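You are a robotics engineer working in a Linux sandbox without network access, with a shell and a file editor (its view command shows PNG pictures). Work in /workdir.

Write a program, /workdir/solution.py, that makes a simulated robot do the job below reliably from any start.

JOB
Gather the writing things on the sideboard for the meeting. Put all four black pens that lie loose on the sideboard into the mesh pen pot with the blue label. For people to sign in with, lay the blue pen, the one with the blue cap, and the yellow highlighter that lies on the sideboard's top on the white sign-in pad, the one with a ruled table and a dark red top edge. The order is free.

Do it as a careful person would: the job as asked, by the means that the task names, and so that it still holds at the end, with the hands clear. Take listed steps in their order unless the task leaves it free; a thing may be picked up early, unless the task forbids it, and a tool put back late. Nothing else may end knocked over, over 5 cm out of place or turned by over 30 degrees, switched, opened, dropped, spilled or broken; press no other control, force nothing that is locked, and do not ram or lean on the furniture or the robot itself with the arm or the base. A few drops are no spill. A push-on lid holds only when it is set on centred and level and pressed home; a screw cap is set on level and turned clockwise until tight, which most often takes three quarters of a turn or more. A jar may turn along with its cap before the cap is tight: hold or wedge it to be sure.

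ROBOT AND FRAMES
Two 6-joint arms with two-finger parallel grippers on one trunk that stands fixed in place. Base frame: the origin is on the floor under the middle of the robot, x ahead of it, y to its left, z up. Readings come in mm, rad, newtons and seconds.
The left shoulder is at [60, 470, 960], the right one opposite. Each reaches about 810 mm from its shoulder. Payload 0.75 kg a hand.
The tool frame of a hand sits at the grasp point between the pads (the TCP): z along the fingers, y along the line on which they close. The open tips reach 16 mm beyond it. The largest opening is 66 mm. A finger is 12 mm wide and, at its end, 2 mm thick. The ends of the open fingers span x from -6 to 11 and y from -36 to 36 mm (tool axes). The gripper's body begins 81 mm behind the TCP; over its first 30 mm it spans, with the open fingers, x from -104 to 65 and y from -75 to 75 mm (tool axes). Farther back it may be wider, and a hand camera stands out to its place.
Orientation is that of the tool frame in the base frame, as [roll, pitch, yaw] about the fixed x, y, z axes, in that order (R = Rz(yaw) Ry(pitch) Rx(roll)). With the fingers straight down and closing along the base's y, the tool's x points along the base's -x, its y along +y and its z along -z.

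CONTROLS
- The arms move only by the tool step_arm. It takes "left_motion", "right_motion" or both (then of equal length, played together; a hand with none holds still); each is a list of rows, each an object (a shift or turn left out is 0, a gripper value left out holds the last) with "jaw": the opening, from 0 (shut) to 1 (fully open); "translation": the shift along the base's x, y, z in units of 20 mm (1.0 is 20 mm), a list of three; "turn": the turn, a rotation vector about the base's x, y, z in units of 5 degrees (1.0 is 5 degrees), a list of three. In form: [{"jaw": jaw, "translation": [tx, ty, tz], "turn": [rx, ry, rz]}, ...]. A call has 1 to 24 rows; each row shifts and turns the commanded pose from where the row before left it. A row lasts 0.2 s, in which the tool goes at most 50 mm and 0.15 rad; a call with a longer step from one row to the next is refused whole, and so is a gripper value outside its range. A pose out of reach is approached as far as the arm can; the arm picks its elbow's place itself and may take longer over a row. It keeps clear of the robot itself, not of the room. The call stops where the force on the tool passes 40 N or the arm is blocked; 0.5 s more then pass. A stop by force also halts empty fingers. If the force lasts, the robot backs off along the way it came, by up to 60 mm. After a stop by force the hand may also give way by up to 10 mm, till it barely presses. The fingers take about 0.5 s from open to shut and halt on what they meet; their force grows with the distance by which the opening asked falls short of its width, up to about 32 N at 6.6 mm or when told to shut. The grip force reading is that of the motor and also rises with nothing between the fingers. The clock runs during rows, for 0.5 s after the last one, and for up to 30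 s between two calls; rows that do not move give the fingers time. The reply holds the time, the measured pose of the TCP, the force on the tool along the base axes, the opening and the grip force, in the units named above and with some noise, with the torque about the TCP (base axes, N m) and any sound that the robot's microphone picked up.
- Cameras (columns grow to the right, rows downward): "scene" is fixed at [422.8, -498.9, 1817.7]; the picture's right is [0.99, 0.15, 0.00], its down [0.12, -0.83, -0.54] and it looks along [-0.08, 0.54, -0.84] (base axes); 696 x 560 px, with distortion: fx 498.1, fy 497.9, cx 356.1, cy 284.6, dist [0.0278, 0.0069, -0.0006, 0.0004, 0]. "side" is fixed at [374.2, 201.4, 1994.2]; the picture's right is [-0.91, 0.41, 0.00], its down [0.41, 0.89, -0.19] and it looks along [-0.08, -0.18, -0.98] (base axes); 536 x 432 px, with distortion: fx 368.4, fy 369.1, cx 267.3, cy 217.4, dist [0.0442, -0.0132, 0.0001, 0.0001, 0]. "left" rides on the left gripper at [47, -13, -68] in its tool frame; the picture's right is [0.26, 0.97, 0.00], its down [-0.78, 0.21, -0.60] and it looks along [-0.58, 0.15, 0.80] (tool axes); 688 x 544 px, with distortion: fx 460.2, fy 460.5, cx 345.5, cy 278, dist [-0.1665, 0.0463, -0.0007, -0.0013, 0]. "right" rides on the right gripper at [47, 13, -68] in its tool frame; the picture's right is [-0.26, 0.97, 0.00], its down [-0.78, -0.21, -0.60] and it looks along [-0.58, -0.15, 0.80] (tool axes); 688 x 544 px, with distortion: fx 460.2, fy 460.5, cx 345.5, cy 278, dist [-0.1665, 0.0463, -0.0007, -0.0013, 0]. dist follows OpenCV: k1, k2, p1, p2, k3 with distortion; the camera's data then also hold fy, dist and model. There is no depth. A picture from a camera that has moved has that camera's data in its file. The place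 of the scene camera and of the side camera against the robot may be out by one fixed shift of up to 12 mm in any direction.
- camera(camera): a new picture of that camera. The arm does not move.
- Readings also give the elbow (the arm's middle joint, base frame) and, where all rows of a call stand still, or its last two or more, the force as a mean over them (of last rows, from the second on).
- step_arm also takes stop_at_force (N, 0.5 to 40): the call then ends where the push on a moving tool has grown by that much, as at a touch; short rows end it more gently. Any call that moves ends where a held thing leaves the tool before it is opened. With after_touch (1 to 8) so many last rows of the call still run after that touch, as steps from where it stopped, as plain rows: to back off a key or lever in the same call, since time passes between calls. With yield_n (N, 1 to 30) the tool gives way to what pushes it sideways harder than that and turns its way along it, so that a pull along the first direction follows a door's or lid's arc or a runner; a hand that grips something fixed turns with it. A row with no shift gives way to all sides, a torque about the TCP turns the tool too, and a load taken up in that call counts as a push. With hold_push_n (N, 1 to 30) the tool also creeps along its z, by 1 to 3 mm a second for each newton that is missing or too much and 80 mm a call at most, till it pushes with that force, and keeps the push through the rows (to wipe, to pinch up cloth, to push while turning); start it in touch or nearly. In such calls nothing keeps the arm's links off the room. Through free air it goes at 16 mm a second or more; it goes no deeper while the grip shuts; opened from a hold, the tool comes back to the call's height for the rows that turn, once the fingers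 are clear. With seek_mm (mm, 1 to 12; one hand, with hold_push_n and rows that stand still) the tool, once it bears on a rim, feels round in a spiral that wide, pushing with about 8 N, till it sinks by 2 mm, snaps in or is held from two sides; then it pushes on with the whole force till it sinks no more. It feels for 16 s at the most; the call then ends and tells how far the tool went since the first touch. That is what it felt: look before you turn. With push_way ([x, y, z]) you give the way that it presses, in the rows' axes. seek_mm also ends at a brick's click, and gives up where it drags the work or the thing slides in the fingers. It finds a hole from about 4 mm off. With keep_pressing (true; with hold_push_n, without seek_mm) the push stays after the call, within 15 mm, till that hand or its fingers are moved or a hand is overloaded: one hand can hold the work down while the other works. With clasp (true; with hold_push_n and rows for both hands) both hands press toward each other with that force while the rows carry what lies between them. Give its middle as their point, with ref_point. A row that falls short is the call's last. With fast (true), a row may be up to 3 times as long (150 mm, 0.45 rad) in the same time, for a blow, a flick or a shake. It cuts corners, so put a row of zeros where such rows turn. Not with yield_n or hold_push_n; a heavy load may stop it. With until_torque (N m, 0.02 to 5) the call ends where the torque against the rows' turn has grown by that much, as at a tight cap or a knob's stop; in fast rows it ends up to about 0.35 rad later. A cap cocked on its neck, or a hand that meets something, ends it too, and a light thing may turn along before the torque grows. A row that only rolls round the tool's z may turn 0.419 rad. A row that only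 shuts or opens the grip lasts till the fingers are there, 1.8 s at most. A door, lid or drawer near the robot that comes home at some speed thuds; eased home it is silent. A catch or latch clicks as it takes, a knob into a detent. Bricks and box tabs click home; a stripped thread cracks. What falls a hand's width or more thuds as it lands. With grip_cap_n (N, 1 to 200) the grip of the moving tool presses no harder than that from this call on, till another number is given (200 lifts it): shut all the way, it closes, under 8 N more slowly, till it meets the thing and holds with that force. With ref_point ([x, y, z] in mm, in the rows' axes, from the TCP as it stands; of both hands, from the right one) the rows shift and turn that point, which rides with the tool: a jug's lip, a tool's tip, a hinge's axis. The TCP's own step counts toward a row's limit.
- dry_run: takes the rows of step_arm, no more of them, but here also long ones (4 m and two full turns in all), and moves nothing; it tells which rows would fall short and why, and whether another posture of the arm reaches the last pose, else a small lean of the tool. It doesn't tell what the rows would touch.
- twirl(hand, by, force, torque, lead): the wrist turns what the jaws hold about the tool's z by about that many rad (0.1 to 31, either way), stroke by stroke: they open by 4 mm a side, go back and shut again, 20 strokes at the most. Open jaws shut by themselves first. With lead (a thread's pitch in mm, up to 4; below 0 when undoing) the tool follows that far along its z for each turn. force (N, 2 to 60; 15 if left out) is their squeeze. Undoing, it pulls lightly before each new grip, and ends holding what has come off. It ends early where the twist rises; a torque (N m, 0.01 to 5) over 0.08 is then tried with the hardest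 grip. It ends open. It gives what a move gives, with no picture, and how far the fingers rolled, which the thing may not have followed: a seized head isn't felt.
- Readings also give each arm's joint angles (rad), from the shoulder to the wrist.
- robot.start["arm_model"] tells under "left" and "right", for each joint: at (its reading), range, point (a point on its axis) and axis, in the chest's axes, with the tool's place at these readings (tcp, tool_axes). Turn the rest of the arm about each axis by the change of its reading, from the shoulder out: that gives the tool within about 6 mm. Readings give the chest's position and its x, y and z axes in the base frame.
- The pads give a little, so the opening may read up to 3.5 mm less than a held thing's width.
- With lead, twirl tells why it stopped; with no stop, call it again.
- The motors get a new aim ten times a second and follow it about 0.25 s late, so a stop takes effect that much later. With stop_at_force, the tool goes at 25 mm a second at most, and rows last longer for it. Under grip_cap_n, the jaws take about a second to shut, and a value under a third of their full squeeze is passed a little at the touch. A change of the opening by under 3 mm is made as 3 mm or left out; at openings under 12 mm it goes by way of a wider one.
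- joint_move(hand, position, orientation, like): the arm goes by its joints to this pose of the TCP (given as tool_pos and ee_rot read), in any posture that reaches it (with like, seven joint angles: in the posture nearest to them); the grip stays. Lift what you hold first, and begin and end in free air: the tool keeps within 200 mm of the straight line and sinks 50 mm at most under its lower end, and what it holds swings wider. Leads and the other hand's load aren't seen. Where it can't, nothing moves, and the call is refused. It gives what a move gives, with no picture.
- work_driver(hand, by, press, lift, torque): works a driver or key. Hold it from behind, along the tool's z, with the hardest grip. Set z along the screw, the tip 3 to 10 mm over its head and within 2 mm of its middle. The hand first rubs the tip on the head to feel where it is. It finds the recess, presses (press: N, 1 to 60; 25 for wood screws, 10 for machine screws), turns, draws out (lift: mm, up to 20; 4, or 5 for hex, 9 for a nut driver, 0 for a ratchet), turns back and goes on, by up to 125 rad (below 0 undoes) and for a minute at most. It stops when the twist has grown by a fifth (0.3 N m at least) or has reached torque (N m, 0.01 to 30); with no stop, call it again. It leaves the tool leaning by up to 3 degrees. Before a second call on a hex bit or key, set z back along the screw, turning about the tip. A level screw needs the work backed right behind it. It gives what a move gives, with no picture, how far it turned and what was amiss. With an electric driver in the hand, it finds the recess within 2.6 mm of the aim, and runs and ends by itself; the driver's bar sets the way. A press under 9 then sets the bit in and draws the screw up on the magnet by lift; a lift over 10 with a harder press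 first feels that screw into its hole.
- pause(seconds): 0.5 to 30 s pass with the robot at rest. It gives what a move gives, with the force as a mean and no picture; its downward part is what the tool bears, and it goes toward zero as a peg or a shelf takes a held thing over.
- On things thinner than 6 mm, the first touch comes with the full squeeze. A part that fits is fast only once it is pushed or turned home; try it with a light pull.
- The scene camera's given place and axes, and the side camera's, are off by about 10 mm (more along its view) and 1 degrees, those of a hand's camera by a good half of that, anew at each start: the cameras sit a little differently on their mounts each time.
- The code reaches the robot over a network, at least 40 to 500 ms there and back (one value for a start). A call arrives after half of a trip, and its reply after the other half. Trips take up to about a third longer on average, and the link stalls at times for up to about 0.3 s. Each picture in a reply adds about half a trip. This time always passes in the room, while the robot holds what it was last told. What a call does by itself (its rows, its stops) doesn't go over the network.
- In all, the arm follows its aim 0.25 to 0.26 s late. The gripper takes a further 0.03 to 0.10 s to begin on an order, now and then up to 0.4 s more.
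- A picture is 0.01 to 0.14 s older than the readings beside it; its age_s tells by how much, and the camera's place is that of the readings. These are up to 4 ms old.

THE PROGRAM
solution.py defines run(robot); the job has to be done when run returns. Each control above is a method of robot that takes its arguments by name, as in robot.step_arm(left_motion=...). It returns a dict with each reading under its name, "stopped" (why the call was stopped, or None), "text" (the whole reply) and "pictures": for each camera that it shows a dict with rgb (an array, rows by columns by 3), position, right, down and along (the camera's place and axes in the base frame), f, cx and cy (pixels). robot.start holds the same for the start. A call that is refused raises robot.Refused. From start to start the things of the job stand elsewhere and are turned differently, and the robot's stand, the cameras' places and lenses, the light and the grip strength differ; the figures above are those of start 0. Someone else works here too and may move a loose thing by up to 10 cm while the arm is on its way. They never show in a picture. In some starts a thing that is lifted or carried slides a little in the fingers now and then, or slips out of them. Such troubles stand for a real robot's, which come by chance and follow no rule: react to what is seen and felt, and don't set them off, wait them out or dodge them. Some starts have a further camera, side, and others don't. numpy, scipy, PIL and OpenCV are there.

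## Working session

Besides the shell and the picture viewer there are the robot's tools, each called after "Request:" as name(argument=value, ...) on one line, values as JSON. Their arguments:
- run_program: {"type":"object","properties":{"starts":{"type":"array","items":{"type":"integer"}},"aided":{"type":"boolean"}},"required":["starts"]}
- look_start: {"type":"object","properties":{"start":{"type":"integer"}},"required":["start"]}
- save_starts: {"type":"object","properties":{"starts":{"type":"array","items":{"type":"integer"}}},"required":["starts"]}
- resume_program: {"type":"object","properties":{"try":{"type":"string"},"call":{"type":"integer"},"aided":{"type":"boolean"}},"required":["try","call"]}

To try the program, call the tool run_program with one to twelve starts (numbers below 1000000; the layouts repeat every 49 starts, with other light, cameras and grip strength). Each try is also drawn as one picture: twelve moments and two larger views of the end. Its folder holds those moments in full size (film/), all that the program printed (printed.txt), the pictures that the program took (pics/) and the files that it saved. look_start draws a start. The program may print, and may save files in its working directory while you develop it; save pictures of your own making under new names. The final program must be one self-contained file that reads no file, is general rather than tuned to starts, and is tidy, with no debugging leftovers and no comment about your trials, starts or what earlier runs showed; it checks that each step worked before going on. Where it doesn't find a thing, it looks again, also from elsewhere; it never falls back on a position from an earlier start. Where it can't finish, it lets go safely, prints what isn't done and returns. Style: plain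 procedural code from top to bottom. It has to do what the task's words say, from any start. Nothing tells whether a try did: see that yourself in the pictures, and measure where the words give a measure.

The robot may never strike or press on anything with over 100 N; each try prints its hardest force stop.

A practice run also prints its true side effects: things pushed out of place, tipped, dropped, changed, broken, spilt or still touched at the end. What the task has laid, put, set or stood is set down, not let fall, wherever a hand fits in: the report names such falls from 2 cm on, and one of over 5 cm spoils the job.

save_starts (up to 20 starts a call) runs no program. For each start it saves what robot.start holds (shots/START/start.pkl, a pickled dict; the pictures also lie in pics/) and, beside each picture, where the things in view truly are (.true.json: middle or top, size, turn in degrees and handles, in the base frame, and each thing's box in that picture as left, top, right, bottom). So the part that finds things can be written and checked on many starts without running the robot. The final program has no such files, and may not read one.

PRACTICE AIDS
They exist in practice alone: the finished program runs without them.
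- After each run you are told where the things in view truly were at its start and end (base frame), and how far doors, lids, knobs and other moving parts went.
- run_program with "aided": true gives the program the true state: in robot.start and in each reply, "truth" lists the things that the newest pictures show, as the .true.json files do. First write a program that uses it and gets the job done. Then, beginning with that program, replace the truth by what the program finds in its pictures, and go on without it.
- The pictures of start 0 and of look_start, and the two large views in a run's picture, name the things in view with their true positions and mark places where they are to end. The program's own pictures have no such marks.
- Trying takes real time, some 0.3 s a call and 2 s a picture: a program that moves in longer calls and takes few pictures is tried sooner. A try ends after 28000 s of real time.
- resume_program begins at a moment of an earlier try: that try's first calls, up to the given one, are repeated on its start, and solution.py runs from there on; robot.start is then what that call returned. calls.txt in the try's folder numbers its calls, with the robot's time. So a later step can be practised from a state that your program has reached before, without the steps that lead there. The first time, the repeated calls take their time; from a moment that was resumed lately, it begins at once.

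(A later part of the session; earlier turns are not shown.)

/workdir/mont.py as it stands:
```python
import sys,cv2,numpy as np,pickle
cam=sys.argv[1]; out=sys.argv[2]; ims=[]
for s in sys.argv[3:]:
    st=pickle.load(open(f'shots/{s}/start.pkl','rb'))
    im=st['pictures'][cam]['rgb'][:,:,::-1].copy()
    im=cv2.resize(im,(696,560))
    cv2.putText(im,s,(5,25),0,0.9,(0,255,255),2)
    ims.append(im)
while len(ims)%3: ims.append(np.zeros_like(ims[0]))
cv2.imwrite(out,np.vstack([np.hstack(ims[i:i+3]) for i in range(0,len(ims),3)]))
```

```bash
cd /workdir; cat > summ2.py <<'EOF'
import json,sys,glob,pickle,numpy as np
for s in map(int,sys.argv[1:]):
    th={}
    for f in glob.glob(f'shots/{s}/pics/*.true.json'):
        for t in json.load(open(f))['things']:
            th[(t['name'],tuple(t['centre']))]=t
    st=pickle.load(open(f'shots/{s}/start.pkl','rb'))
    pad=[t for k,t in th.items() if k[0]=='sign-in pad']
    p=np.array(pad[0]['centre']) if pad else np.zeros(3)
    def rel(n): return [(int(t['centre'][0]-p[0]),int(t['centre'][1]-p[1]),int(t['yaw'])) for k,t in sorted(th.items()) if k[0]==n]
    print(s,'side' if 'side' in st['pictures'] else '----','pad',p[:3].astype(int),pad[0]['yaw'] if pad else None,'pot',rel('blue-labelled pen pot'),'pens',rel('gel pen'),'hl',rel('highlighter'),'R',np.round(st['right_tool_pos']).astype(int),'L',np.round(st['left_tool_pos']).astype(int),'cam',np.round(st['pictures']['scene']['position']).astype(int), sorted(set(k[0] for k in th)-{'gel pen','pen cap','sign-in pad','highlighter','highlighter cap','blue-labelled pen pot','start key','second key','minute key','digital timer','guest sign','chair sign'}))
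EOF
python3 summ2.py $(seq 0 19)
```

```text
0 side pad [510 -21 904] -90.0 pot [(-98, -301, 84)] pens [(-113, 118, -90), (-61, -166, 90), (-47, -154, 91), (-41, -190, 90), (-30, -205, 88)] hl [(-119, 418, -90)] R [ 287 -208 1186] L [ 300  470 1183] cam [ 423 -499 1818] []
1 side pad [560 -71 904] -90.0 pot [(-96, -290, 98)] pens [(-113, 118, -90), (-61, -166, 90), (-47, -154, 91), (-41, -190, 90), (-30, -205, 88)] hl [(-119, 418, -90)] R [ 277 -221 1186] L [ 301  470 1184] cam [ 500 -554 1796] []
2 side pad [560 -71 904] -90.0 pot [(-113, -332, -99)] pens [(-113, 118, -90), (-61, -166, 90), (-47, -154, 91), (-41, -190, 90), (-30, -205, 88)] hl [(-119, 418, -90)] R [ 270 -229 1210] L [ 300  470 1158] cam [ 623 -552 1818] ['left drawer']
3 side pad [560 -71 904] -90.0 pot [(-106, -323, 93)] pens [(-113, 118, -90), (-61, -166, 90), (-47, -154, 91), (-41, -190, 90), (-30, -205, 88)] hl [(-119, 418, -90)] R [ 274 -226 1186] L [ 300  470 1159] cam [ 439 -574 1807] []
4 side pad [ 610 -121  904] -90.0 pot [(-106, -306, -59)] pens [(-113, 118, -90), (-61, -166, 90), (-47, -154, 91), (-41, -190, 90), (-30, -205, 88)] hl [(-119, 418, -90)] R [ 189 -708 1178] L [ 301  470 1158] cam [ 392  538 1977] ['left drawer']
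5 side pad [ 510 -121  904] -90.0 pot [(-110, -291, -47)] pens [(-113, 118, -90), (-61, -166, 90), (-47, -154, 91), (-41, -190, 90), (-30, -205, 88)] hl [(-119, 418, -90)] R [ 272 -227 1186] L [ 301  470 1183] cam [ 377 -915 1988] []
6 side pad [560 -71 904] -90.0 pot [(-104, -332, 30)] pens [(-113, 118, -90), (-61, -166, 90), (-47, -154, 91), (-41, -190, 90), (-30, -205, 88)] hl [(-119, 418, -90)] R [ 280 -217 1186] L [ 300  470 1158] cam [ 460  532 1864] []
7 side pad [510 -21 904] -90.0 pot [(-109, -322, 50)] pens [(-113, 118, -90), (-61, -166, 90), (-47, -154, 91), (-41, -190, 90), (-30, -205, 88)] hl [(-119, 418, -90)] R [ 285 -211 1186] L [ 301  470 1182] cam [ 592  602 1798] []
8 side pad [560 -71 904] -90.0 pot [(-114, -289, -77)] pens [(-113, 118, -90), (-61, -166, 90), (-47, -154, 91), (-41, -190, 90), (-30, -205, 88)] hl [(-119, 418, -90)] R [ 296 -195 1185] L [ 301  470 1182] cam [ 479 -726 1599] []
9 side pad [ 560 -121  904] -90.0 pot [(-112, -301, 165)] pens [(-113, 118, -90), (-61, -166, 90), (-47, -154, 91), (-41, -190, 90), (-30, -205, 88)] hl [(-119, 418, -90)] R [ 267 -233 1186] L [ 300  470 1158] cam [ 593 -580 1827] ['left drawer']
10 side pad [ 610 -121  904] -90.0 pot [(-105, -325, 99)] pens [(-113, 118, -90), (-61, -166, 90), (-47, -154, 91), (-41, -190, 90), (-30, -205, 88)] hl [(-119, 418, -90)] R [ 273 -225 1186] L [ 300  470 1158] cam [ 411 -732 1732] ['left drawer']
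11 side pad [ 610 -121  904] -90.0 pot [(-99, -317, -76)] pens [(-113, 118, -90), (-61, -166, 90), (-47, -154, 91), (-41, -190, 90), (-30, -205, 88)] hl [(-119, 418, -90)] R [ 300 -292 1186] L [ 300  470 1159] cam [ 472 -765 1693] []
12 side pad [510 -71 904] -90.0 pot [(-104, -335, -177)] pens [(-113, 118, -90), (-61, -166, 90), (-47, -154, 91), (-41, -190, 90), (-30, -205, 88)] hl [(-119, 418, -90)] R [ 298 -294 1186] L [ 300  470 1183] cam [ 320 -740 1621] ['observer sign']
13 side pad [560 -71 904] -90.0 pot [(-97, -304, 169)] pens [(-113, 118, -90), (-61, -166, 90), (-47, -154, 91), (-41, -190, 90), (-30, -205, 88)] hl [(-119, 418, -90)] R [ 296 -196 1185] L [ 300  470 1182] cam [ 512  602 1807] []
14 side pad [ 510 -121  904] -90.0 pot [(-109, -301, 49)] pens [(-113, 118, -90), (-61, -166, 90), (-47, -154, 91), (-41, -190, 90), (-30, -205, 88)] hl [(-119, 418, -90)] R [ 300 -362 1186] L [ 301  470 1182] cam [ 509 -696 1714] ['observer sign']
15 side pad [510 -71 904] -90.0 pot [(-106, -303, -62)] pens [(-113, 118, -90), (-61, -166, 90), (-47, -154, 91), (-41, -190, 90), (-30, -205, 88)] hl [(-119, 418, -90)] R [ 306 -285 1186] L [ 301  470 1182] cam [ 402 -855 2006] ['observer sign']
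16 side pad [ 510 -121  904] -90.0 pot [(-110, -277, -95)] pens [(-113, 118, -90), (-61, -166, 90), (-47, -154, 91), (-41, -190, 90), (-30, -205, 88)] hl [(-119, 418, -90)] R [ 302 -289 1186] L [ 301  470 1183] cam [ 430 -700 1666] []
17 side pad [510 -21 904] -90.0 pot [(-115, -322, 111)] pens [(-113, 118, -90), (-61, -166, 90), (-47, -154, 91), (-41, -190, 90), (-30, -205, 88)] hl [(-119, 418, -90)] R [ 278 -220 1185] L [ 300  470 1158] cam [ 388 -492 1854] []
18 side pad [510 -21 904] -90.0 pot [(-107, -333, 40)] pens [(-113, 118, -90), (-61, -166, 90), (-47, -154, 91), (-41, -190, 90), (-30, -205, 88)] hl [(-119, 418, -90)] R [ 286 -210 1185] L [ 301  470 1182] cam [ 579 -541 1805] []
19 side pad [560 -71 904] -90.0 pot [(-102, -302, 94)] pens [(-113, 118, -90), (-61, -166, 90), (-47, -154, 91), (-41, -190, 90), (-30, -205, 88)] hl [(-119, 418, -90)] R [ 295 -195 1185] L [ 300  470 1158] cam [ 454 -529 1822] []
```

```bash
cd /workdir; python3 summ2.py $(seq 20 39)
```

```text
20 side pad [510 -21 904] -90.0 pot [(-107, -325, 162)] pens [(-113, 118, -90), (-61, -166, 90), (-47, -154, 91), (-41, -190, 90), (-30, -205, 88)] hl [(-119, 418, -90)] R [ 284 -212 1186] L [ 301  470 1158] cam [ 566  662 1751] []
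21 side pad [510 -21 904] -90.0 pot [(-107, -321, -117)] pens [(-113, 118, -90), (-61, -166, 90), (-47, -154, 91), (-41, -190, 90), (-30, -205, 88)] hl [(-119, 418, -90)] R [ 296 -195 1185] L [ 300  470 1158] cam [ 591  582 1814] []
22 side pad [ 510 -121  904] -90.0 pot [(-104, -311, 151)] pens [(-113, 118, -90), (-61, -166, 90), (-47, -154, 91), (-41, -190, 90), (-30, -205, 88)] hl [(-119, 418, -90)] R [ 276 -314 1186] L [ 301  470 1184] cam [ 540 -633 1785] []
23 side pad [560 -71 904] -90.0 pot [(-111, -317, -148)] pens [(-113, 118, -90), (-61, -166, 90), (-47, -154, 91), (-41, -190, 90), (-30, -205, 88)] hl [(-119, 418, -90)] R [ 280 -218 1185] L [ 301  470 1182] cam [ 633 -667 1703] []
24 side pad [560 -71 904] -90.0 pot [(-96, -289, -93)] pens [(-113, 118, -90), (-61, -166, 90), (-47, -154, 91), (-41, -190, 90), (-30, -205, 88)] hl [(-119, 418, -90)] R [ 274 -225 1186] L [ 300  470 1184] cam [ 350  544 1838] []
25 side pad [560 -71 904] -90.0 pot [(-101, -304, 68)] pens [(-113, 118, -90), (-61, -166, 90), (-47, -154, 91), (-41, -190, 90), (-30, -205, 88)] hl [(-119, 418, -90)] R [ 283 -214 1186] L [ 301  470 1184] cam [ 511 -729 1625] []
26 side pad [510 -71 904] -90.0 pot [(-108, -301, 101)] pens [(-113, 118, -90), (-61, -166, 90), (-47, -154, 91), (-41, -190, 90), (-30, -205, 88)] hl [(-119, 418, -90)] R [ 283 -213 1186] L [ 300  470 1158] cam [ 358 -960 1874] []
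27 side pad [560 -71 904] -90.0 pot [(-108, -304, -125)] pens [(-113, 118, -90), (-61, -166, 90), (-47, -154, 91), (-41, -190, 90), (-30, -205, 88)] hl [(-119, 418, -90)] R [ 296 -196 1185] L [ 301  470 1183] cam [  277 -1127  2302] []
28 side pad [560 -71 904] -90.0 pot [(-110, -301, 106)] pens [(-113, 118, -90), (-61, -166, 90), (-47, -154, 91), (-41, -190, 90), (-30, -205, 88)] hl [(-119, 418, -90)] R [ 313 -278 1186] L [ 300  470 1158] cam [ 611 -628 1721] []
29 side pad [560 -71 904] -90.0 pot [(-106, -284, 110)] pens [(-113, 118, -90), (-61, -166, 90), (-47, -154, 91), (-41, -190, 90), (-30, -205, 88)] hl [(-119, 418, -90)] R [ 270 -230 1186] L [ 301  470 1183] cam [ 413 -756 1547] []
30 side pad [510 -21 904] -90.0 pot [(-103, -314, -15)] pens [(-113, 118, -90), (-61, -166, 90), (-47, -154, 91), (-41, -190, 90), (-30, -205, 88)] hl [(-119, 418, -90)] R [ 285 -212 1185] L [ 301  470 1158] cam [ 435  634 1792] []
31 side pad [560 -71 904] -90.0 pot [(-101, -294, -104)] pens [(-113, 118, -90), (-61, -166, 90), (-47, -154, 91), (-41, -190, 90), (-30, -205, 88)] hl [(-119, 418, -90)] R [ 284 -212 1185] L [ 300  470 1158] cam [ 366 -844 2004] []
32 side pad [560 -71 904] -90.0 pot [(-117, -293, -7)] pens [(-113, 118, -90), (-61, -166, 90), (-47, -154, 91), (-41, -190, 90), (-30, -205, 88)] hl [(-119, 418, -90)] R [ 299 -192 1185] L [ 301  470 1183] cam [ 638 -524 1797] []
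33 side pad [560 -71 904] -90.0 pot [(-116, -313, 76)] pens [(-113, 118, -90), (-61, -166, 90), (-47, -154, 91), (-41, -190, 90), (-30, -205, 88)] hl [(-119, 418, -90)] R [ 289 -206 1186] L [ 300  470 1184] cam [ 303 -931 1929] []
34 side pad [ 510 -121  904] -90.0 pot [(-100, -279, 8)] pens [(-113, 118, -90), (-61, -166, 90), (-47, -154, 91), (-41, -190, 90), (-30, -205, 88)] hl [(-119, 418, -90)] R [ 272 -318 1186] L [ 301  470 1184] cam [ 466 -582 1795] []
35 side pad [560 -71 904] -90.0 pot [(-112, -330, -91)] pens [(-113, 118, -90), (-61, -166, 90), (-47, -154, 91), (-41, -190, 90), (-30, -205, 88)] hl [(-119, 418, -90)] R [ 309 -282 1186] L [ 300  470 1158] cam [ 454 -672 1716] []
36 side pad [510 -21 904] -90.0 pot [(-98, -332, 95)] pens [(-113, 118, -90), (-61, -166, 90), (-47, -154, 91), (-41, -190, 90), (-30, -205, 88)] hl [(-119, 418, -90)] R [ 276 -222 1186] L [ 300  470 1158] cam [  14  580 1724] []
37 side pad [560 -71 904] -90.0 pot [(-103, -277, 12)] pens [(-113, 118, -90), (-61, -166, 90), (-47, -154, 91), (-41, -190, 90), (-30, -205, 88)] hl [(-119, 418, -90)] R [ 310 -281 1186] L [ 301  470 1182] cam [ 601 -619 1704] ['observer sign']
38 side pad [560 -21 904] -90.0 pot [(-107, -288, -139)] pens [(-113, 118, -90), (-61, -166, 90), (-47, -154, 91), (-41, -190, 90), (-30, -205, 88)] hl [(-119, 418, -90)] R [ 252 -145 1185] L [ 300  470 1158] cam [ 500  636 1782] ['printed handout']
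39 side pad [560 -71 904] -90.0 pot [(-113, -297, -115)] pens [(-113, 118, -90), (-61, -166, 90), (-47, -154, 91), (-41, -190, 90), (-30, -205, 88)] hl [(-119, 418, -90)] R [ 290 -204 1185] L [ 300  470 1158] cam [ 366 -580 1779] []
```

```bash
cd /workdir; cat > crop.py <<'EOF'
import sys,cv2,numpy as np,pickle
# crop.py out  start cam x0 y0 x1 y1 scale ...
out=sys.argv[1]; a=sys.argv[2:]; ims=[]
for i in range(0,len(a),7):
    s,cam=a[i],a[i+1]; x0,y0,x1,y1,k=map(int,a[i+2:i+7])
    im=pickle.load(open(f'shots/{s}/start.pkl','rb'))['pictures'][cam]['rgb'][y0:y1,x0:x1,::-1]
    ims.append(cv2.resize(im,None,fx=k,fy=k,interpolation=cv2.INTER_CUBIC))
h=max(i.shape[0] for i in ims)
cv2.imwrite(out,np.hstack([np.pad(i,((0,h-i.shape[0]),(0,0),(0,0))) for i in ims]))
EOF
python3 crop.py v/a.png 0 right 160 150 520 520 3 0 scene 310 280 560 560 4; python3 mont.py right v/b.png 1 2 5 12 16 37
```

```text
(no output)
```

View /workdir/v/a.png

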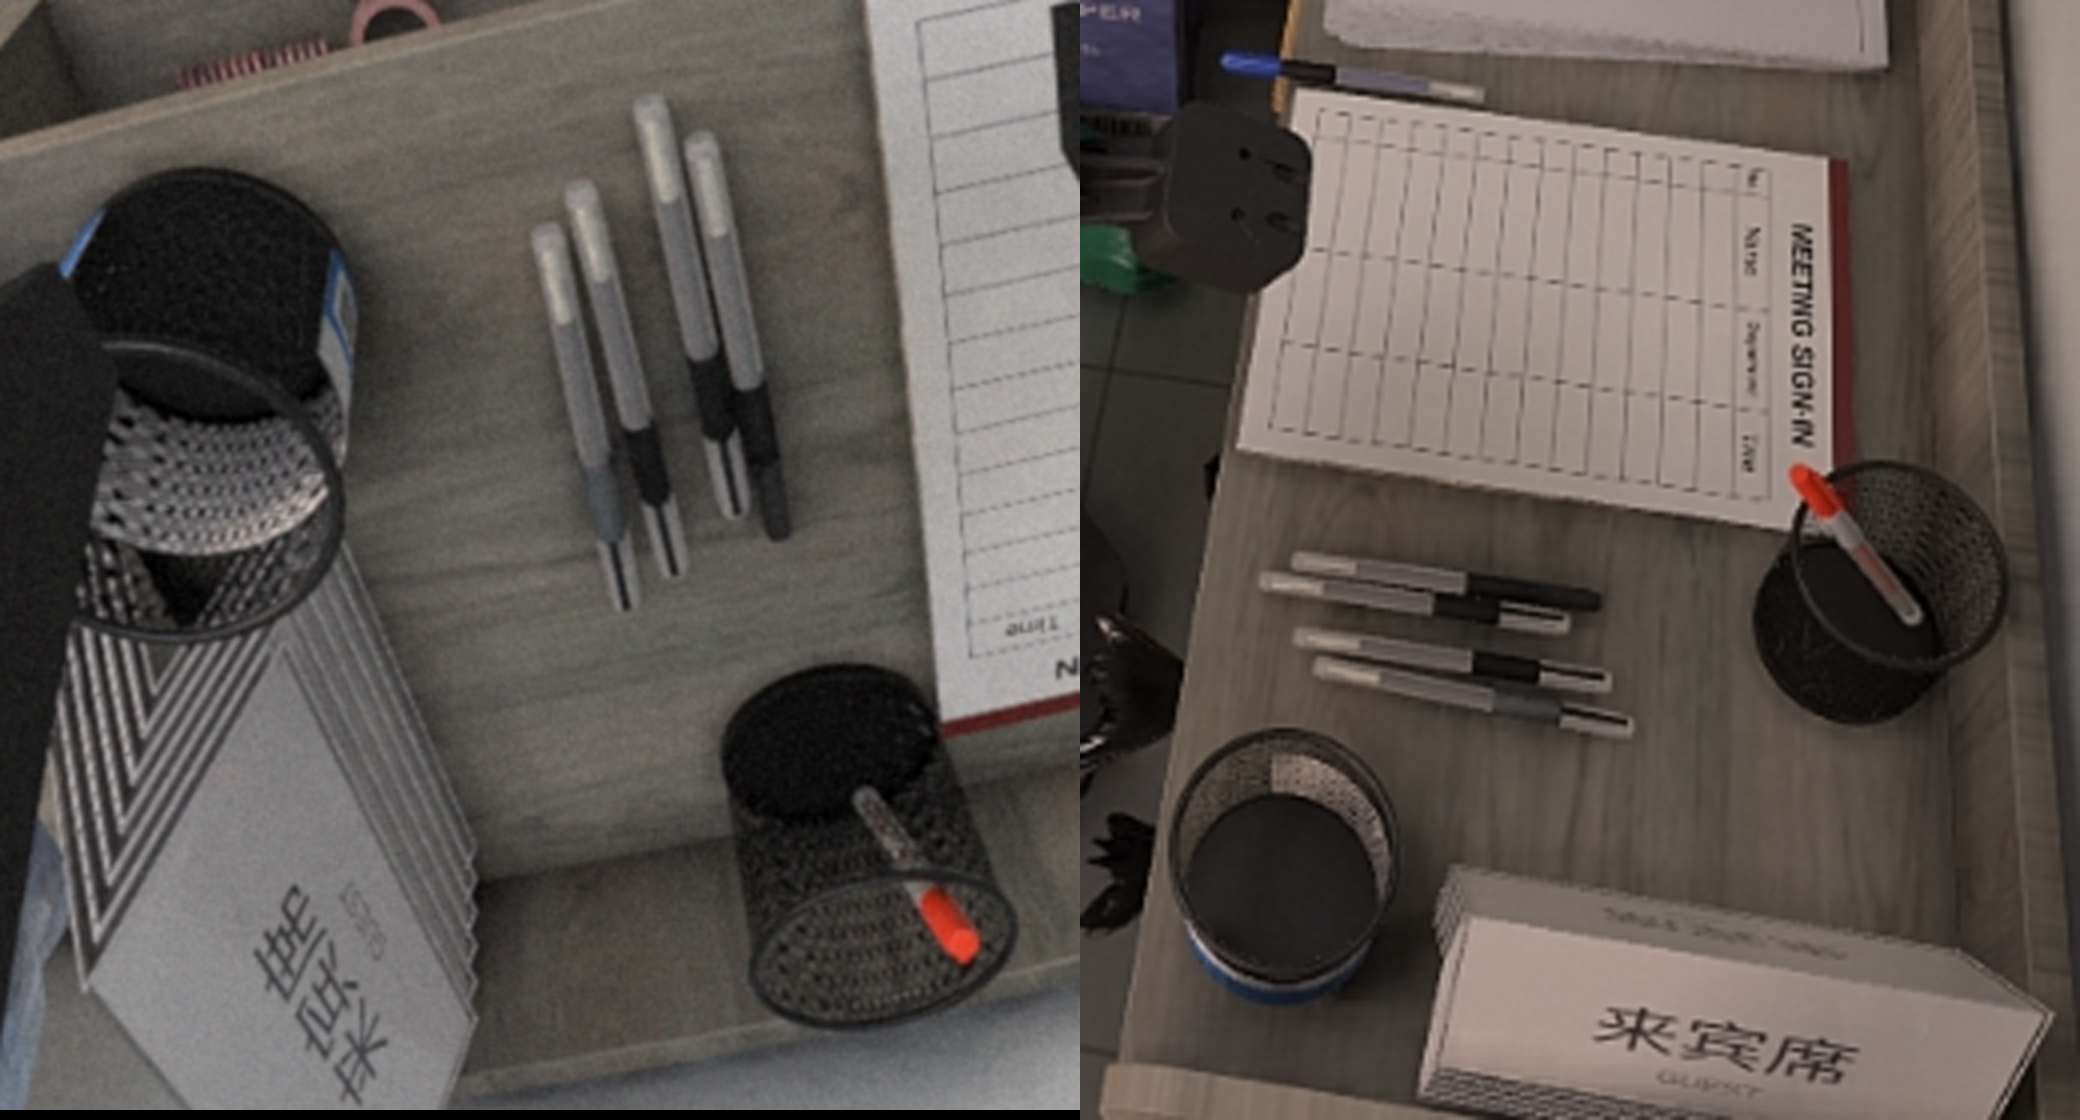

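View /workdir/v/b.png

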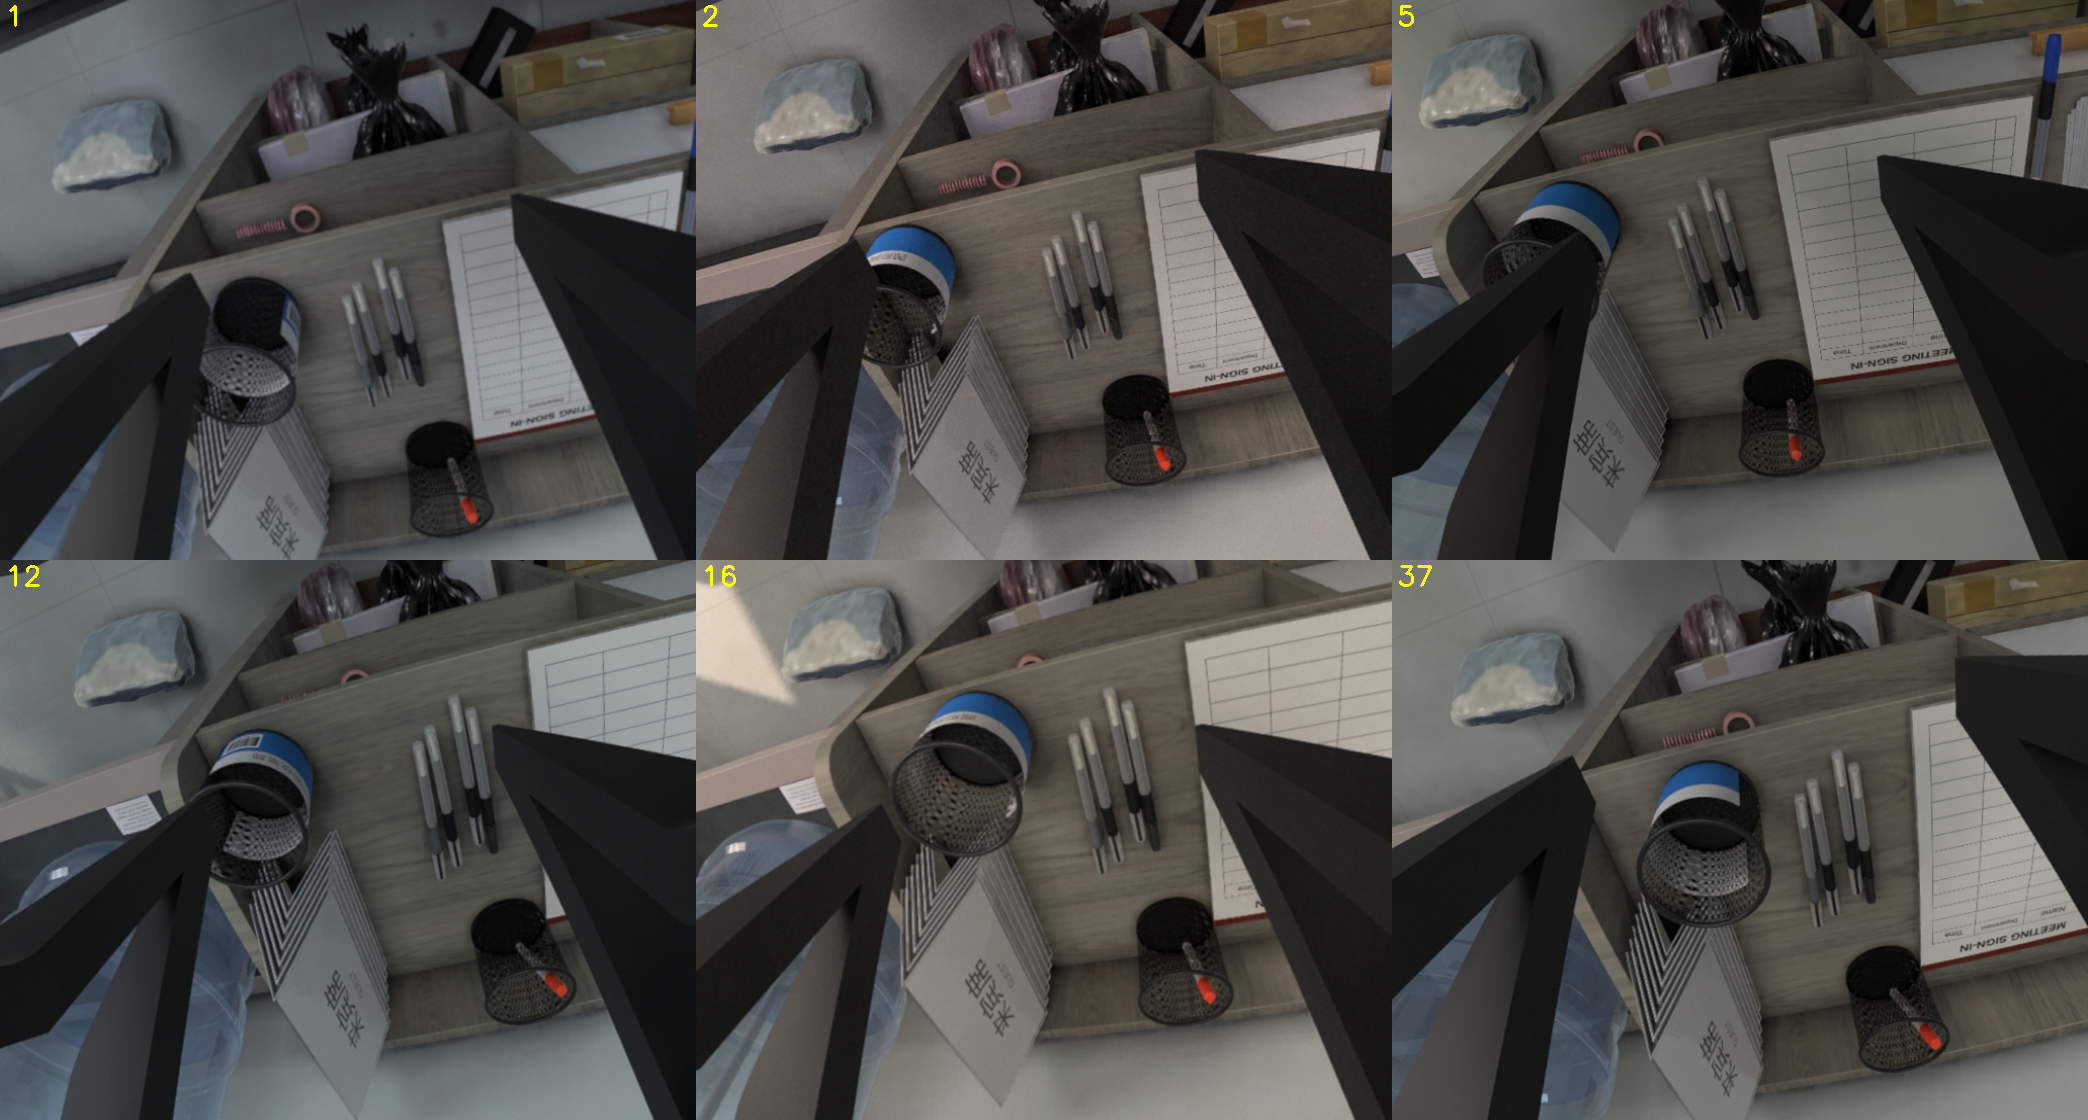

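```bash
cd /workdir; cat > explib.py <<'EOF'
import numpy as np, pickle, time, cv2
from scipy.spatial.transform import Rotation as Rot
LOG=[]
def rec(tag,r,**kw):
    d={k:v for k,v in r.items()}
    d['tag']=tag; d.update(kw); LOG.append(d); return r
def dump():
    pickle.dump(LOG,open('log.pkl','wb'))
def toolR(yaw=0,pitch=0,roll=0):
    return (Rot.from_euler('z',yaw,degrees=True)*Rot.from_euler('x',roll,degrees=True)*Rot.from_euler('y',-pitch,degrees=True)).as_matrix()@np.diag([-1.,1,-1])
def readpose(r,h):
    return np.array(r[h+'_tool_pos']),Rot.from_euler('xyz',r[h+'_ee_rot']).as_matrix()
CMD={}
def go(robot,h,p,R,jaw=None,step=30,hold=1,tag='',**kw):
    p0,R0=CMD[h]; p=np.array(p,float)
    rv=Rot.from_matrix(R@R0.T).as_rotvec()
    n=int(max(1,np.ceil(np.linalg.norm(p-p0)/step),np.ceil(np.linalg.norm(rv)/0.13)))
    row={'translation':list((p-p0)/n/20),'turn':list(np.degrees(rv)/n/5)}
    if jaw is not None: row['jaw']=jaw
    rows=[row]*n+[{}]*hold
    for i in range(0,len(rows),24):
        r=robot.step_arm(**{h+'_motion':rows[i:i+24]},**kw)
    CMD[h]=(p,R)
    q,Q=readpose(r,h)
    print(tag,h,'t',r['t'],'cmd',np.round(p,1),'err',np.round(q-p,1),np.round(np.degrees(Rot.from_matrix(Q@R.T).as_rotvec()),2),'F',r[h+'_contact_force'],'open',r[h+'_opening'],r[h+'_finger_force'],r['stopped'],list(r['pictures']))
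    rec(tag,r,cmd=(p,R),hand=h)
    return r
EOF
cat > e1.py <<'EOF'
def run(robot):
    s=robot.start
    rec('start',s)
    for h in('left','right'): CMD[h]=readpose(s,h)
    t=time.time()
    r=go(robot,'right',(380,-100,1130),toolR(0,0),tag='a')
    print(r['text']); print(time.time()-t)
    r=robot.camera(camera='right'); print(r.keys(), r['text']); rec('cam',r)
    print(time.time()-t)
    r=robot.dry_run(right_motion=[{'translation':[20,0,0]}]); print(r)
    for i,(p,o) in enumerate([((380,-100,1130),(0,-20)),((450,-50,1100),(0,-30)),((450,-120,1100),(30,-20)),((400,0,1100),(-30,-10)),((350,-50,1050),(0,15)),((380,-60,1000),(0,30)),((382,-60,1000),(0,30)),((382,-62,1000),(0,30)),((382,-64,1000),(0,30)),((382,-66,1000),(0,30)),((382,-64,1000),(0,30)),((382,-62,1000),(0,30)),((382,-60,1000),(0,30)),((400,-200,1080),(20,0)),((300,-200,1180),(0,0))]):
        r=go(robot,'right',p,toolR(*o),tag=f'p{i}',jaw=1 if i<5 else 0.3)
        if 'right' not in r['pictures']: rec(f'p{i}c',robot.camera(camera='right'))
    print(time.time()-t)
    dump()
EOF
cat explib.py e1.py > solution.py
```

```text
(no output)
```

Request:
run_program(starts=[0], aided=true)

```text
start 0: the program ran to its end; ended at 34 s after 33 calls; force stops 0; side effects: none; picture: runs/003_start0/film.png
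truly, at the start (base frame, mm): gel pen middle [480.0, -226.0, 905.0], turned 88.0 degrees; blue-labelled pen pot middle [412.0, -322.0, 949.0], turned 84.0 degrees; gel pen middle [469.0, -211.0, 905.0], turned 90.0 degrees; gel pen middle [449.0, -187.0, 905.0], turned 90.0 degrees; gel pen middle [463.0, -175.0, 905.0], turned 91.0 degrees; gel pen middle [397.0, 97.0, 905.0], turned -90.0 degrees; sign-in pad middle [510.0, -21.0, 904.0], turned -90.0 degrees; highlighter middle [391.0, 397.0, 908.0], turned -90.0 degrees; highlighter cap middle [343.0, 397.0, 909.0], turned -90.0 degrees; start key middle [512.0, 601.0, 919.0], slid to -0.0 (shut 0.0, open 2.0); pen cap middle [511.0, -187.0, 906.0], turned 90.0 degrees; second key middle [512.0, 620.0, 919.0], slid to -0.0 (shut 0.0, open 2.0); guest sign middle [577.0, -351.0, 1029.0], turned -90.0 degrees; pen cap middle [525.0, -174.0, 906.0], turned 91.0 degrees; chair sign middle [577.0, -351.0, 1014.0], turned -90.0 degrees; minute key middle [512.0, 639.0, 919.0], slid to -0.0 (shut 0.0, open 2.0)
truly, at the end (base frame, mm): gel pen middle [480.0, -226.0, 905.0], turned 88.0 degrees; blue-labelled pen pot middle [412.0, -322.0, 949.0], turned 84.0 degrees; gel pen middle [469.0, -211.0, 905.0], turned 90.0 degrees; gel pen middle [449.0, -187.0, 905.0], turned 90.0 degrees; gel pen middle [463.0, -175.0, 905.0], turned 91.0 degrees; gel pen middle [397.0, 97.0, 905.0], turned -90.0 degrees; sign-in pad middle [510.0, -21.0, 904.0], turned -90.0 degrees; highlighter middle [391.0, 397.0, 908.0], turned -90.0 degrees; highlighter cap middle [343.0, 397.0, 909.0], turned -90.0 degrees; start key middle [512.0, 601.0, 919.0], slid to -0.0 (shut 0.0, open 2.0); second key middle [512.0, 620.0, 919.0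], slid to -0.0 (shut 0.0, open 2.0); minute key middle [512.0, 639.0, 919.0], slid to -0.0 (shut 0.0, open 2.0); digital timer middle [520.0, 620.0, 909.0], turned -90.0 degrees; printed handout middle [525.0, 251.0, 911.0], its own corners [[376.0, 354.0, 910.0], [378.0, 144.0, 910.0], [675.0, 147.0, 910.0], [673.0, 357.0, 911.0]], 100% lying open; printed handout middle [518.0, 247.0, 906.0], its own corners [[366.0, 348.0, 906.0], [372.0, 138.0, 906.0], [669.0, 146.0, 906.0], [663.0, 356.0, 906.0]], 100% lying open; printed handout middle [527.0, 251.0, 910.0], its own corners [[377.0, 354.0, 910.0], [380.0, 144.0, 910.0], [677.0, 149.0, 910.0], [674.0, 359.0, 910.0]], 100% lying open
truly, parts that move: start key slides from 0 (shut) to 2 (open) mm: -0 at the start, -0 to -0 on the way, -0 at the end; second key slides from 0 (shut) to 2 (open) mm: -0 at the start, -0 to -0 on the way, -0 at the end; minute key slides from 0 (shut) to 2 (open) mm: -0 at the start, -0 to -0 on the way, -0 at the end
tre': [343.0, 397.0, 909.0], 'size': [17.0, 17.0, 39.0], 'yaw': -90.0, 'tilt': 90, 'foot_top_z': [899.0, 918.0]}, {'name': 'pen cap', 'centre': [334.0, 97.0, 906.0], 'size': [11.0, 12.0, 32.0], 'yaw': -90.0, 'tilt': 90, 'foot_top_z': [900.0, 913.0]}, {'name': 'pen cap', 'centre': [542.0, -228.0, 906.0], 'size': [11.0, 12.0, 32.0], 'yaw': 88.0, 'tilt': 90, 'foot_top_z': [900.0, 913.0]}, {'name': 'gel pen', 'centre': [647.0, -154.0, 963.0], 'size': [11.0, 10.0, 134.0], 'yaw': -92.0, 'tilt': 34, 'foot_top_z': [904.0, 1022.0]}], 'pictures': {}}
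p0 right t 4.2 cmd [ 380. -100. 1130.] err [ -3.9  -3.7 -15.1] [ -0.88 -18.28   0.15] F [2.2, 3.5, -2.8] open 65.9 0.1 None []
p1 right t 5.6 cmd [ 450.  -50. 1100.] err [-73.6 -54.2  15.4] [ -0.99 -28.39   0.25] F [2.7, 3.1, -2.4] open 65.9 0.0 None []
p2 right t 8.0 cmd [ 450. -120. 1100.] err [-76.8 -57.2  12.4] [ 13.22 -22.87  -0.12] F [0.9, 1.3, -5.7] open 65.9 0.0 None []
p3 right t 11.4 cmd [ 400.    0. 1100.] err [-77.4 -60.9  28. ] [-15.26 -25.5    0.73] F [-5.2, -14.5, -6.1] open 65.9 0.0 None []
p4 right t 14.1 cmd [ 350.  -50. 1050.] err [-77.4 -61.1  16.2] [ -2.3  -28.89   1.03] F [0.6, 4.6, -6.1] open 65.9 0.0 None []
p5 right t 16.3 cmd [ 380.  -60. 1000.] err [-79.4 -61.6  34.2] [  0.51 -29.47   0.49] F [0.0, 3.2, 5.9] open 19.8 0.0 None []
p6 right t 18.0 cmd [ 382.  -60. 1000.] err [-79.1 -62.1  33. ] [  0.54 -29.41   0.6 ] F [-1.4, 0.4, 4.0] open 19.8 0.0 None []
p7 right t 19.8 cmd [ 382.  -62. 1000.] err [-79.  -60.5  31.9] [  0.41 -29.41   0.68] F [-0.2, 5.6, 4.1] open 19.8 0.1 None []
p8 right t 21.5 cmd [ 382.  -64. 1000.] err [-79.  -59.6  30.4] [  0.08 -29.42   0.73] F [-1.3, 8.5, 4.3] open 19.8 0.0 None []
p9 right t 23.2 cmd [ 382.  -66. 1000.] err [-78.4 -59.5  27.9] [ -0.17 -29.31   0.94] F [0.5, 10.1, 2.4] open 19.8 0.1 None []
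p10 right t 24.9 cmd [ 382.  -64. 1000.] err [-78.3 -61.9  27.3] [ -0.33 -29.19   0.9 ] F [-2.7, -2.4, -1.4] open 19.8 0.1 None []
p11 right t 26.6 cmd [ 382.  -62. 1000.] err [-78.1 -63.2  28.4] [ -0.16 -29.31   0.87] F [-1.2, -12.1, -3.0] open 19.8 0.1 None []
p12 right t 28.3 cmd [ 382.  -60. 1000.] err [-77.7 -62.8  30.1] [  0.16 -29.42   0.81] F [-1.3, -12.8, -2.0] open 19.8 0.1 None []
p13 right t 31.0 cmd [ 400. -200. 1080.] err [-76.1 -58.3  21.3] [  9.62 -26.31   0.51] F [0.4, 2.3, -9.5] open 19.8 0.0 None []
p14 right t 33.8 cmd [ 300. -200. 1180.] err [-80.1 -60.8  31.6] [  0.45 -29.51   0.62] F [-0.8, -9.4, -13.4] open 19.8 0.1 None []
64.62197709083557
```

```bash
cd /workdir; ls runs runs/003_start0 runs/003_start0/pics | head -60; cut -c1-900 runs/003_start0/printed.txt | head -70; head -20 runs/003_start0/calls.txt | cut -c1-300
```

```text
runs:
003_start0

runs/003_start0:
calls.txt
film
film.png
log.pkl
pics
printed.txt
solution.py

runs/003_start0/pics:
000_left.json
000_left.png
000_right.json
000_right.png
000_scene.json
000_scene.png
000_side.json
000_side.png
002_right.json
002_right.png
005_right.json
005_right.png
008_right.json
008_right.png
010_right.json
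010_right.png
013_right.json
013_right.png
015_right.json
015_right.png
017_right.json
017_right.png
020_right.json
020_right.png
022_right.json
022_right.png
024_right.json
024_right.png
027_right.json
027_right.png
029_right.json
029_right.png
031_right.json
031_right.png
034_right.json
034_right.png
036_right.json
036_right.png
039_right.json
039_right.png
a right t 2.1 cmd [ 380. -100. 1130.] err [ -3.5  -4.3 -14.1] [-1.29  1.09 -0.08] F [9.4, 12.4, 5.7] open 65.9 0.1 None []
t: 2.1
left_tool_pos: [300.5, 469.9, 1183.0]
left_ee_rot: [3.14, -0.009, 3.142]
left_contact_force: [-2.4, 1.1, -3.5]
left_ft_torque: [-0.04, -0.26, -0.01]
left_opening: 65.9
left_finger_force: 0.1
left_joint angles: [0.003, -0.305, 0.0, 1.468, -0.002, 1.988, 0.002]
left_elbow: [27.1, 470.1, 1263.8]
right_tool_pos: [376.5, -104.3, 1115.9]
right_ee_rot: [-3.119, -0.019, 3.14]
right_contact_force: [9.4, 12.4, 5.7]
right_ft_torque: [-0.26, 0.15, -0.04]
right_opening: 65.9
right_finger_force: 0.1
right_joint angles: [0.857, 0.703, 0.0, 0.283, 0.0, 2.187, 0.859]
right_elbow: [217.0, -289.0, 1149.8]
right hand out of reach, approached as far as the arm can: row 6 (row 6: joint 5 at its end (1 is at the shoulder); short by 11.0 mm and 0.0 rad)
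right joints allow a turn about the tool's z of: [2.094, -3.84]
chest position: [-0.0, 0.1, 960.1]
chest axes: [[1.0, 0.0, 0.0], [0.0, 1.0, 0.0], [0.0, 0.0, 1.0]]
2.532014846801758
dict_keys(['stopped', 'text', 'taken', 'truth', 'pictures']) taken
4.609673023223877
{'stopped': None, 'text': 'right hand would fall short: row 1 (row 1: joint 5 at its end (1 is at the shoulder); short by 397.0 mm and 0.0 rad; no clear posture reaches the last pose from here)', 'right hand would fall short': 'row 1 (row 1: joint 5 at its end (1 is at the shoulder); short by 397.0 mm and 0.0 rad; no clear posture reaches the last pose from here)', 'truth': [{'name': 'gel pen', 'centre': [480.0, -226.0, 905.0], 'size': [11.0, 10.0, 134.0], 'yaw': 88.0, 'tilt': 90, 'foot_top_z': [900.0, 911.0]}, {'name': 'blue-labelled pen pot', 'centre': [412.0, -322.0, 949.0], 'size': [89.0, 87.0, 98.0], 'yaw': 84.0, 'tilt': 0, 'foot_top_z': [900.0, 998.0]}, {'name': 'gel pen', 'centre': [469.0, -211.0, 905.0], 'size': [11.0, 10.0, 134.0], 'yaw': 90.0, 'tilt': 90, 'foot_top_z': [900.0, 911.0]}, {'name': 'gel pen', 'centre': [449.0, -187.0, 905.0], 'size': [11.0, 10.0, 134.0], 'yaw': 90.
p0 right t 4.2 cmd [ 380. -100. 1130.] err [ -3.9  -3.7 -15.1] [ -0.88 -18.28   0.15] F [2.2, 3.5, -2.8] open 65.9 0.1 None []
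p1 right t 5.6 cmd [ 450.  -50. 1100.] err [-73.6 -54.2  15.4] [ -0.99 -28.39   0.25] F [2.7, 3.1, -2.4] open 65.9 0.0 None []
p2 right t 8.0 cmd [ 450. -120. 1100.] err [-76.8 -57.2  12.4] [ 13.22 -22.87  -0.12] F [0.9, 1.3, -5.7] open 65.9 0.0 None []
p3 right t 11.4 cmd [ 400.    0. 1100.] err [-77.4 -60.9  28. ] [-15.26 -25.5    0.73] F [-5.2, -14.5, -6.1] open 65.9 0.0 None []
p4 right t 14.1 cmd [ 350.  -50. 1050.] err [-77.4 -61.1  16.2] [ -2.3  -28.89   1.03] F [0.6, 4.6, -6.1] open 65.9 0.0 None []
p5 right t 16.3 cmd [ 380.  -60. 1000.] err [-79.4 -61.6  34.2] [  0.51 -29.47   0.49] F [0.0, 3.2, 5.9] open 19.8 0.0 None []
p6 right t 18.0 cmd [ 382.  -60. 1000.] err [-79.1 -62.1  33. ] [  0.54 -29.41   0.6 ] F [-1.4, 0.4, 4.0] open 19.8 0.0 None []
p7 right t 19.8 cmd [ 382.  -62. 1000.] err [-79.  -60.5  31.9] [  0.41 -29.41   0.68] F [-0.2, 5.6, 4.1] open 19.8 0.1 None []
p8 right t 21.5 cmd [ 382.  -64. 1000.] err [-79.  -59.6  30.4] [  0.08 -29.42   0.73] F [-1.3, 8.5, 4.3] open 19.8 0.0 None []
p9 right t 23.2 cmd [ 382.  -66. 1000.] err [-78.4 -59.5  27.9] [ -0.17 -29.31   0.94] F [0.5, 10.1, 2.4] open 19.8 0.1 None []
p10 right t 24.9 cmd [ 382.  -64. 1000.] err [-78.3 -61.9  27.3] [ -0.33 -29.19   0.9 ] F [-2.7, -2.4, -1.4] open 19.8 0.1 None []
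p11 right t 26.6 cmd [ 382.  -62. 1000.] err [-78.1 -63.2  28.4] [ -0.16 -29.31   0.87] F [-1.2, -12.1, -3.0] open 19.8 0.1 None []
p12 right t 28.3 cmd [ 382.  -60. 1000.] err [-77.7 -62.8  30.1] [  0.16 -29.42   0.81] F [-1.3, -12.8, -2.0] open 19.8 0.1 None []
p13 right t 31.0 cmd [ 400. -200. 1080.] err [-76.1 -58.3  21.3] [  9.62 -26.31   0.51] F [0.4, 2.3, -9.5] open 19.8 0.0 None []
p14 right t 33.8 cmd [ 300. -200. 1180.] err [-80.1 -60.8  31.6] [  0.45 -29.51   0.62] F [-0.8, -9.4, -13.4] open 19.8 0.1 None []
64.62197709083557
1 2.1 s step_arm
2 2.6 s camera
3 3.0 s dry_run
4 4.2 s step_arm
5 4.4 s camera
6 5.6 s step_arm
7 5.9 s camera
8 8.0 s step_arm
9 8.4 s camera
10 11.4 s step_arm
11 11.7 s camera
12 14.1 s step_arm
13 14.4 s camera
14 16.3 s step_arm
15 16.7 s camera
16 18.0 s step_arm
17 18.4 s camera
18 19.8 s step_arm
19 20.1 s camera
20 21.5 s step_arm
```

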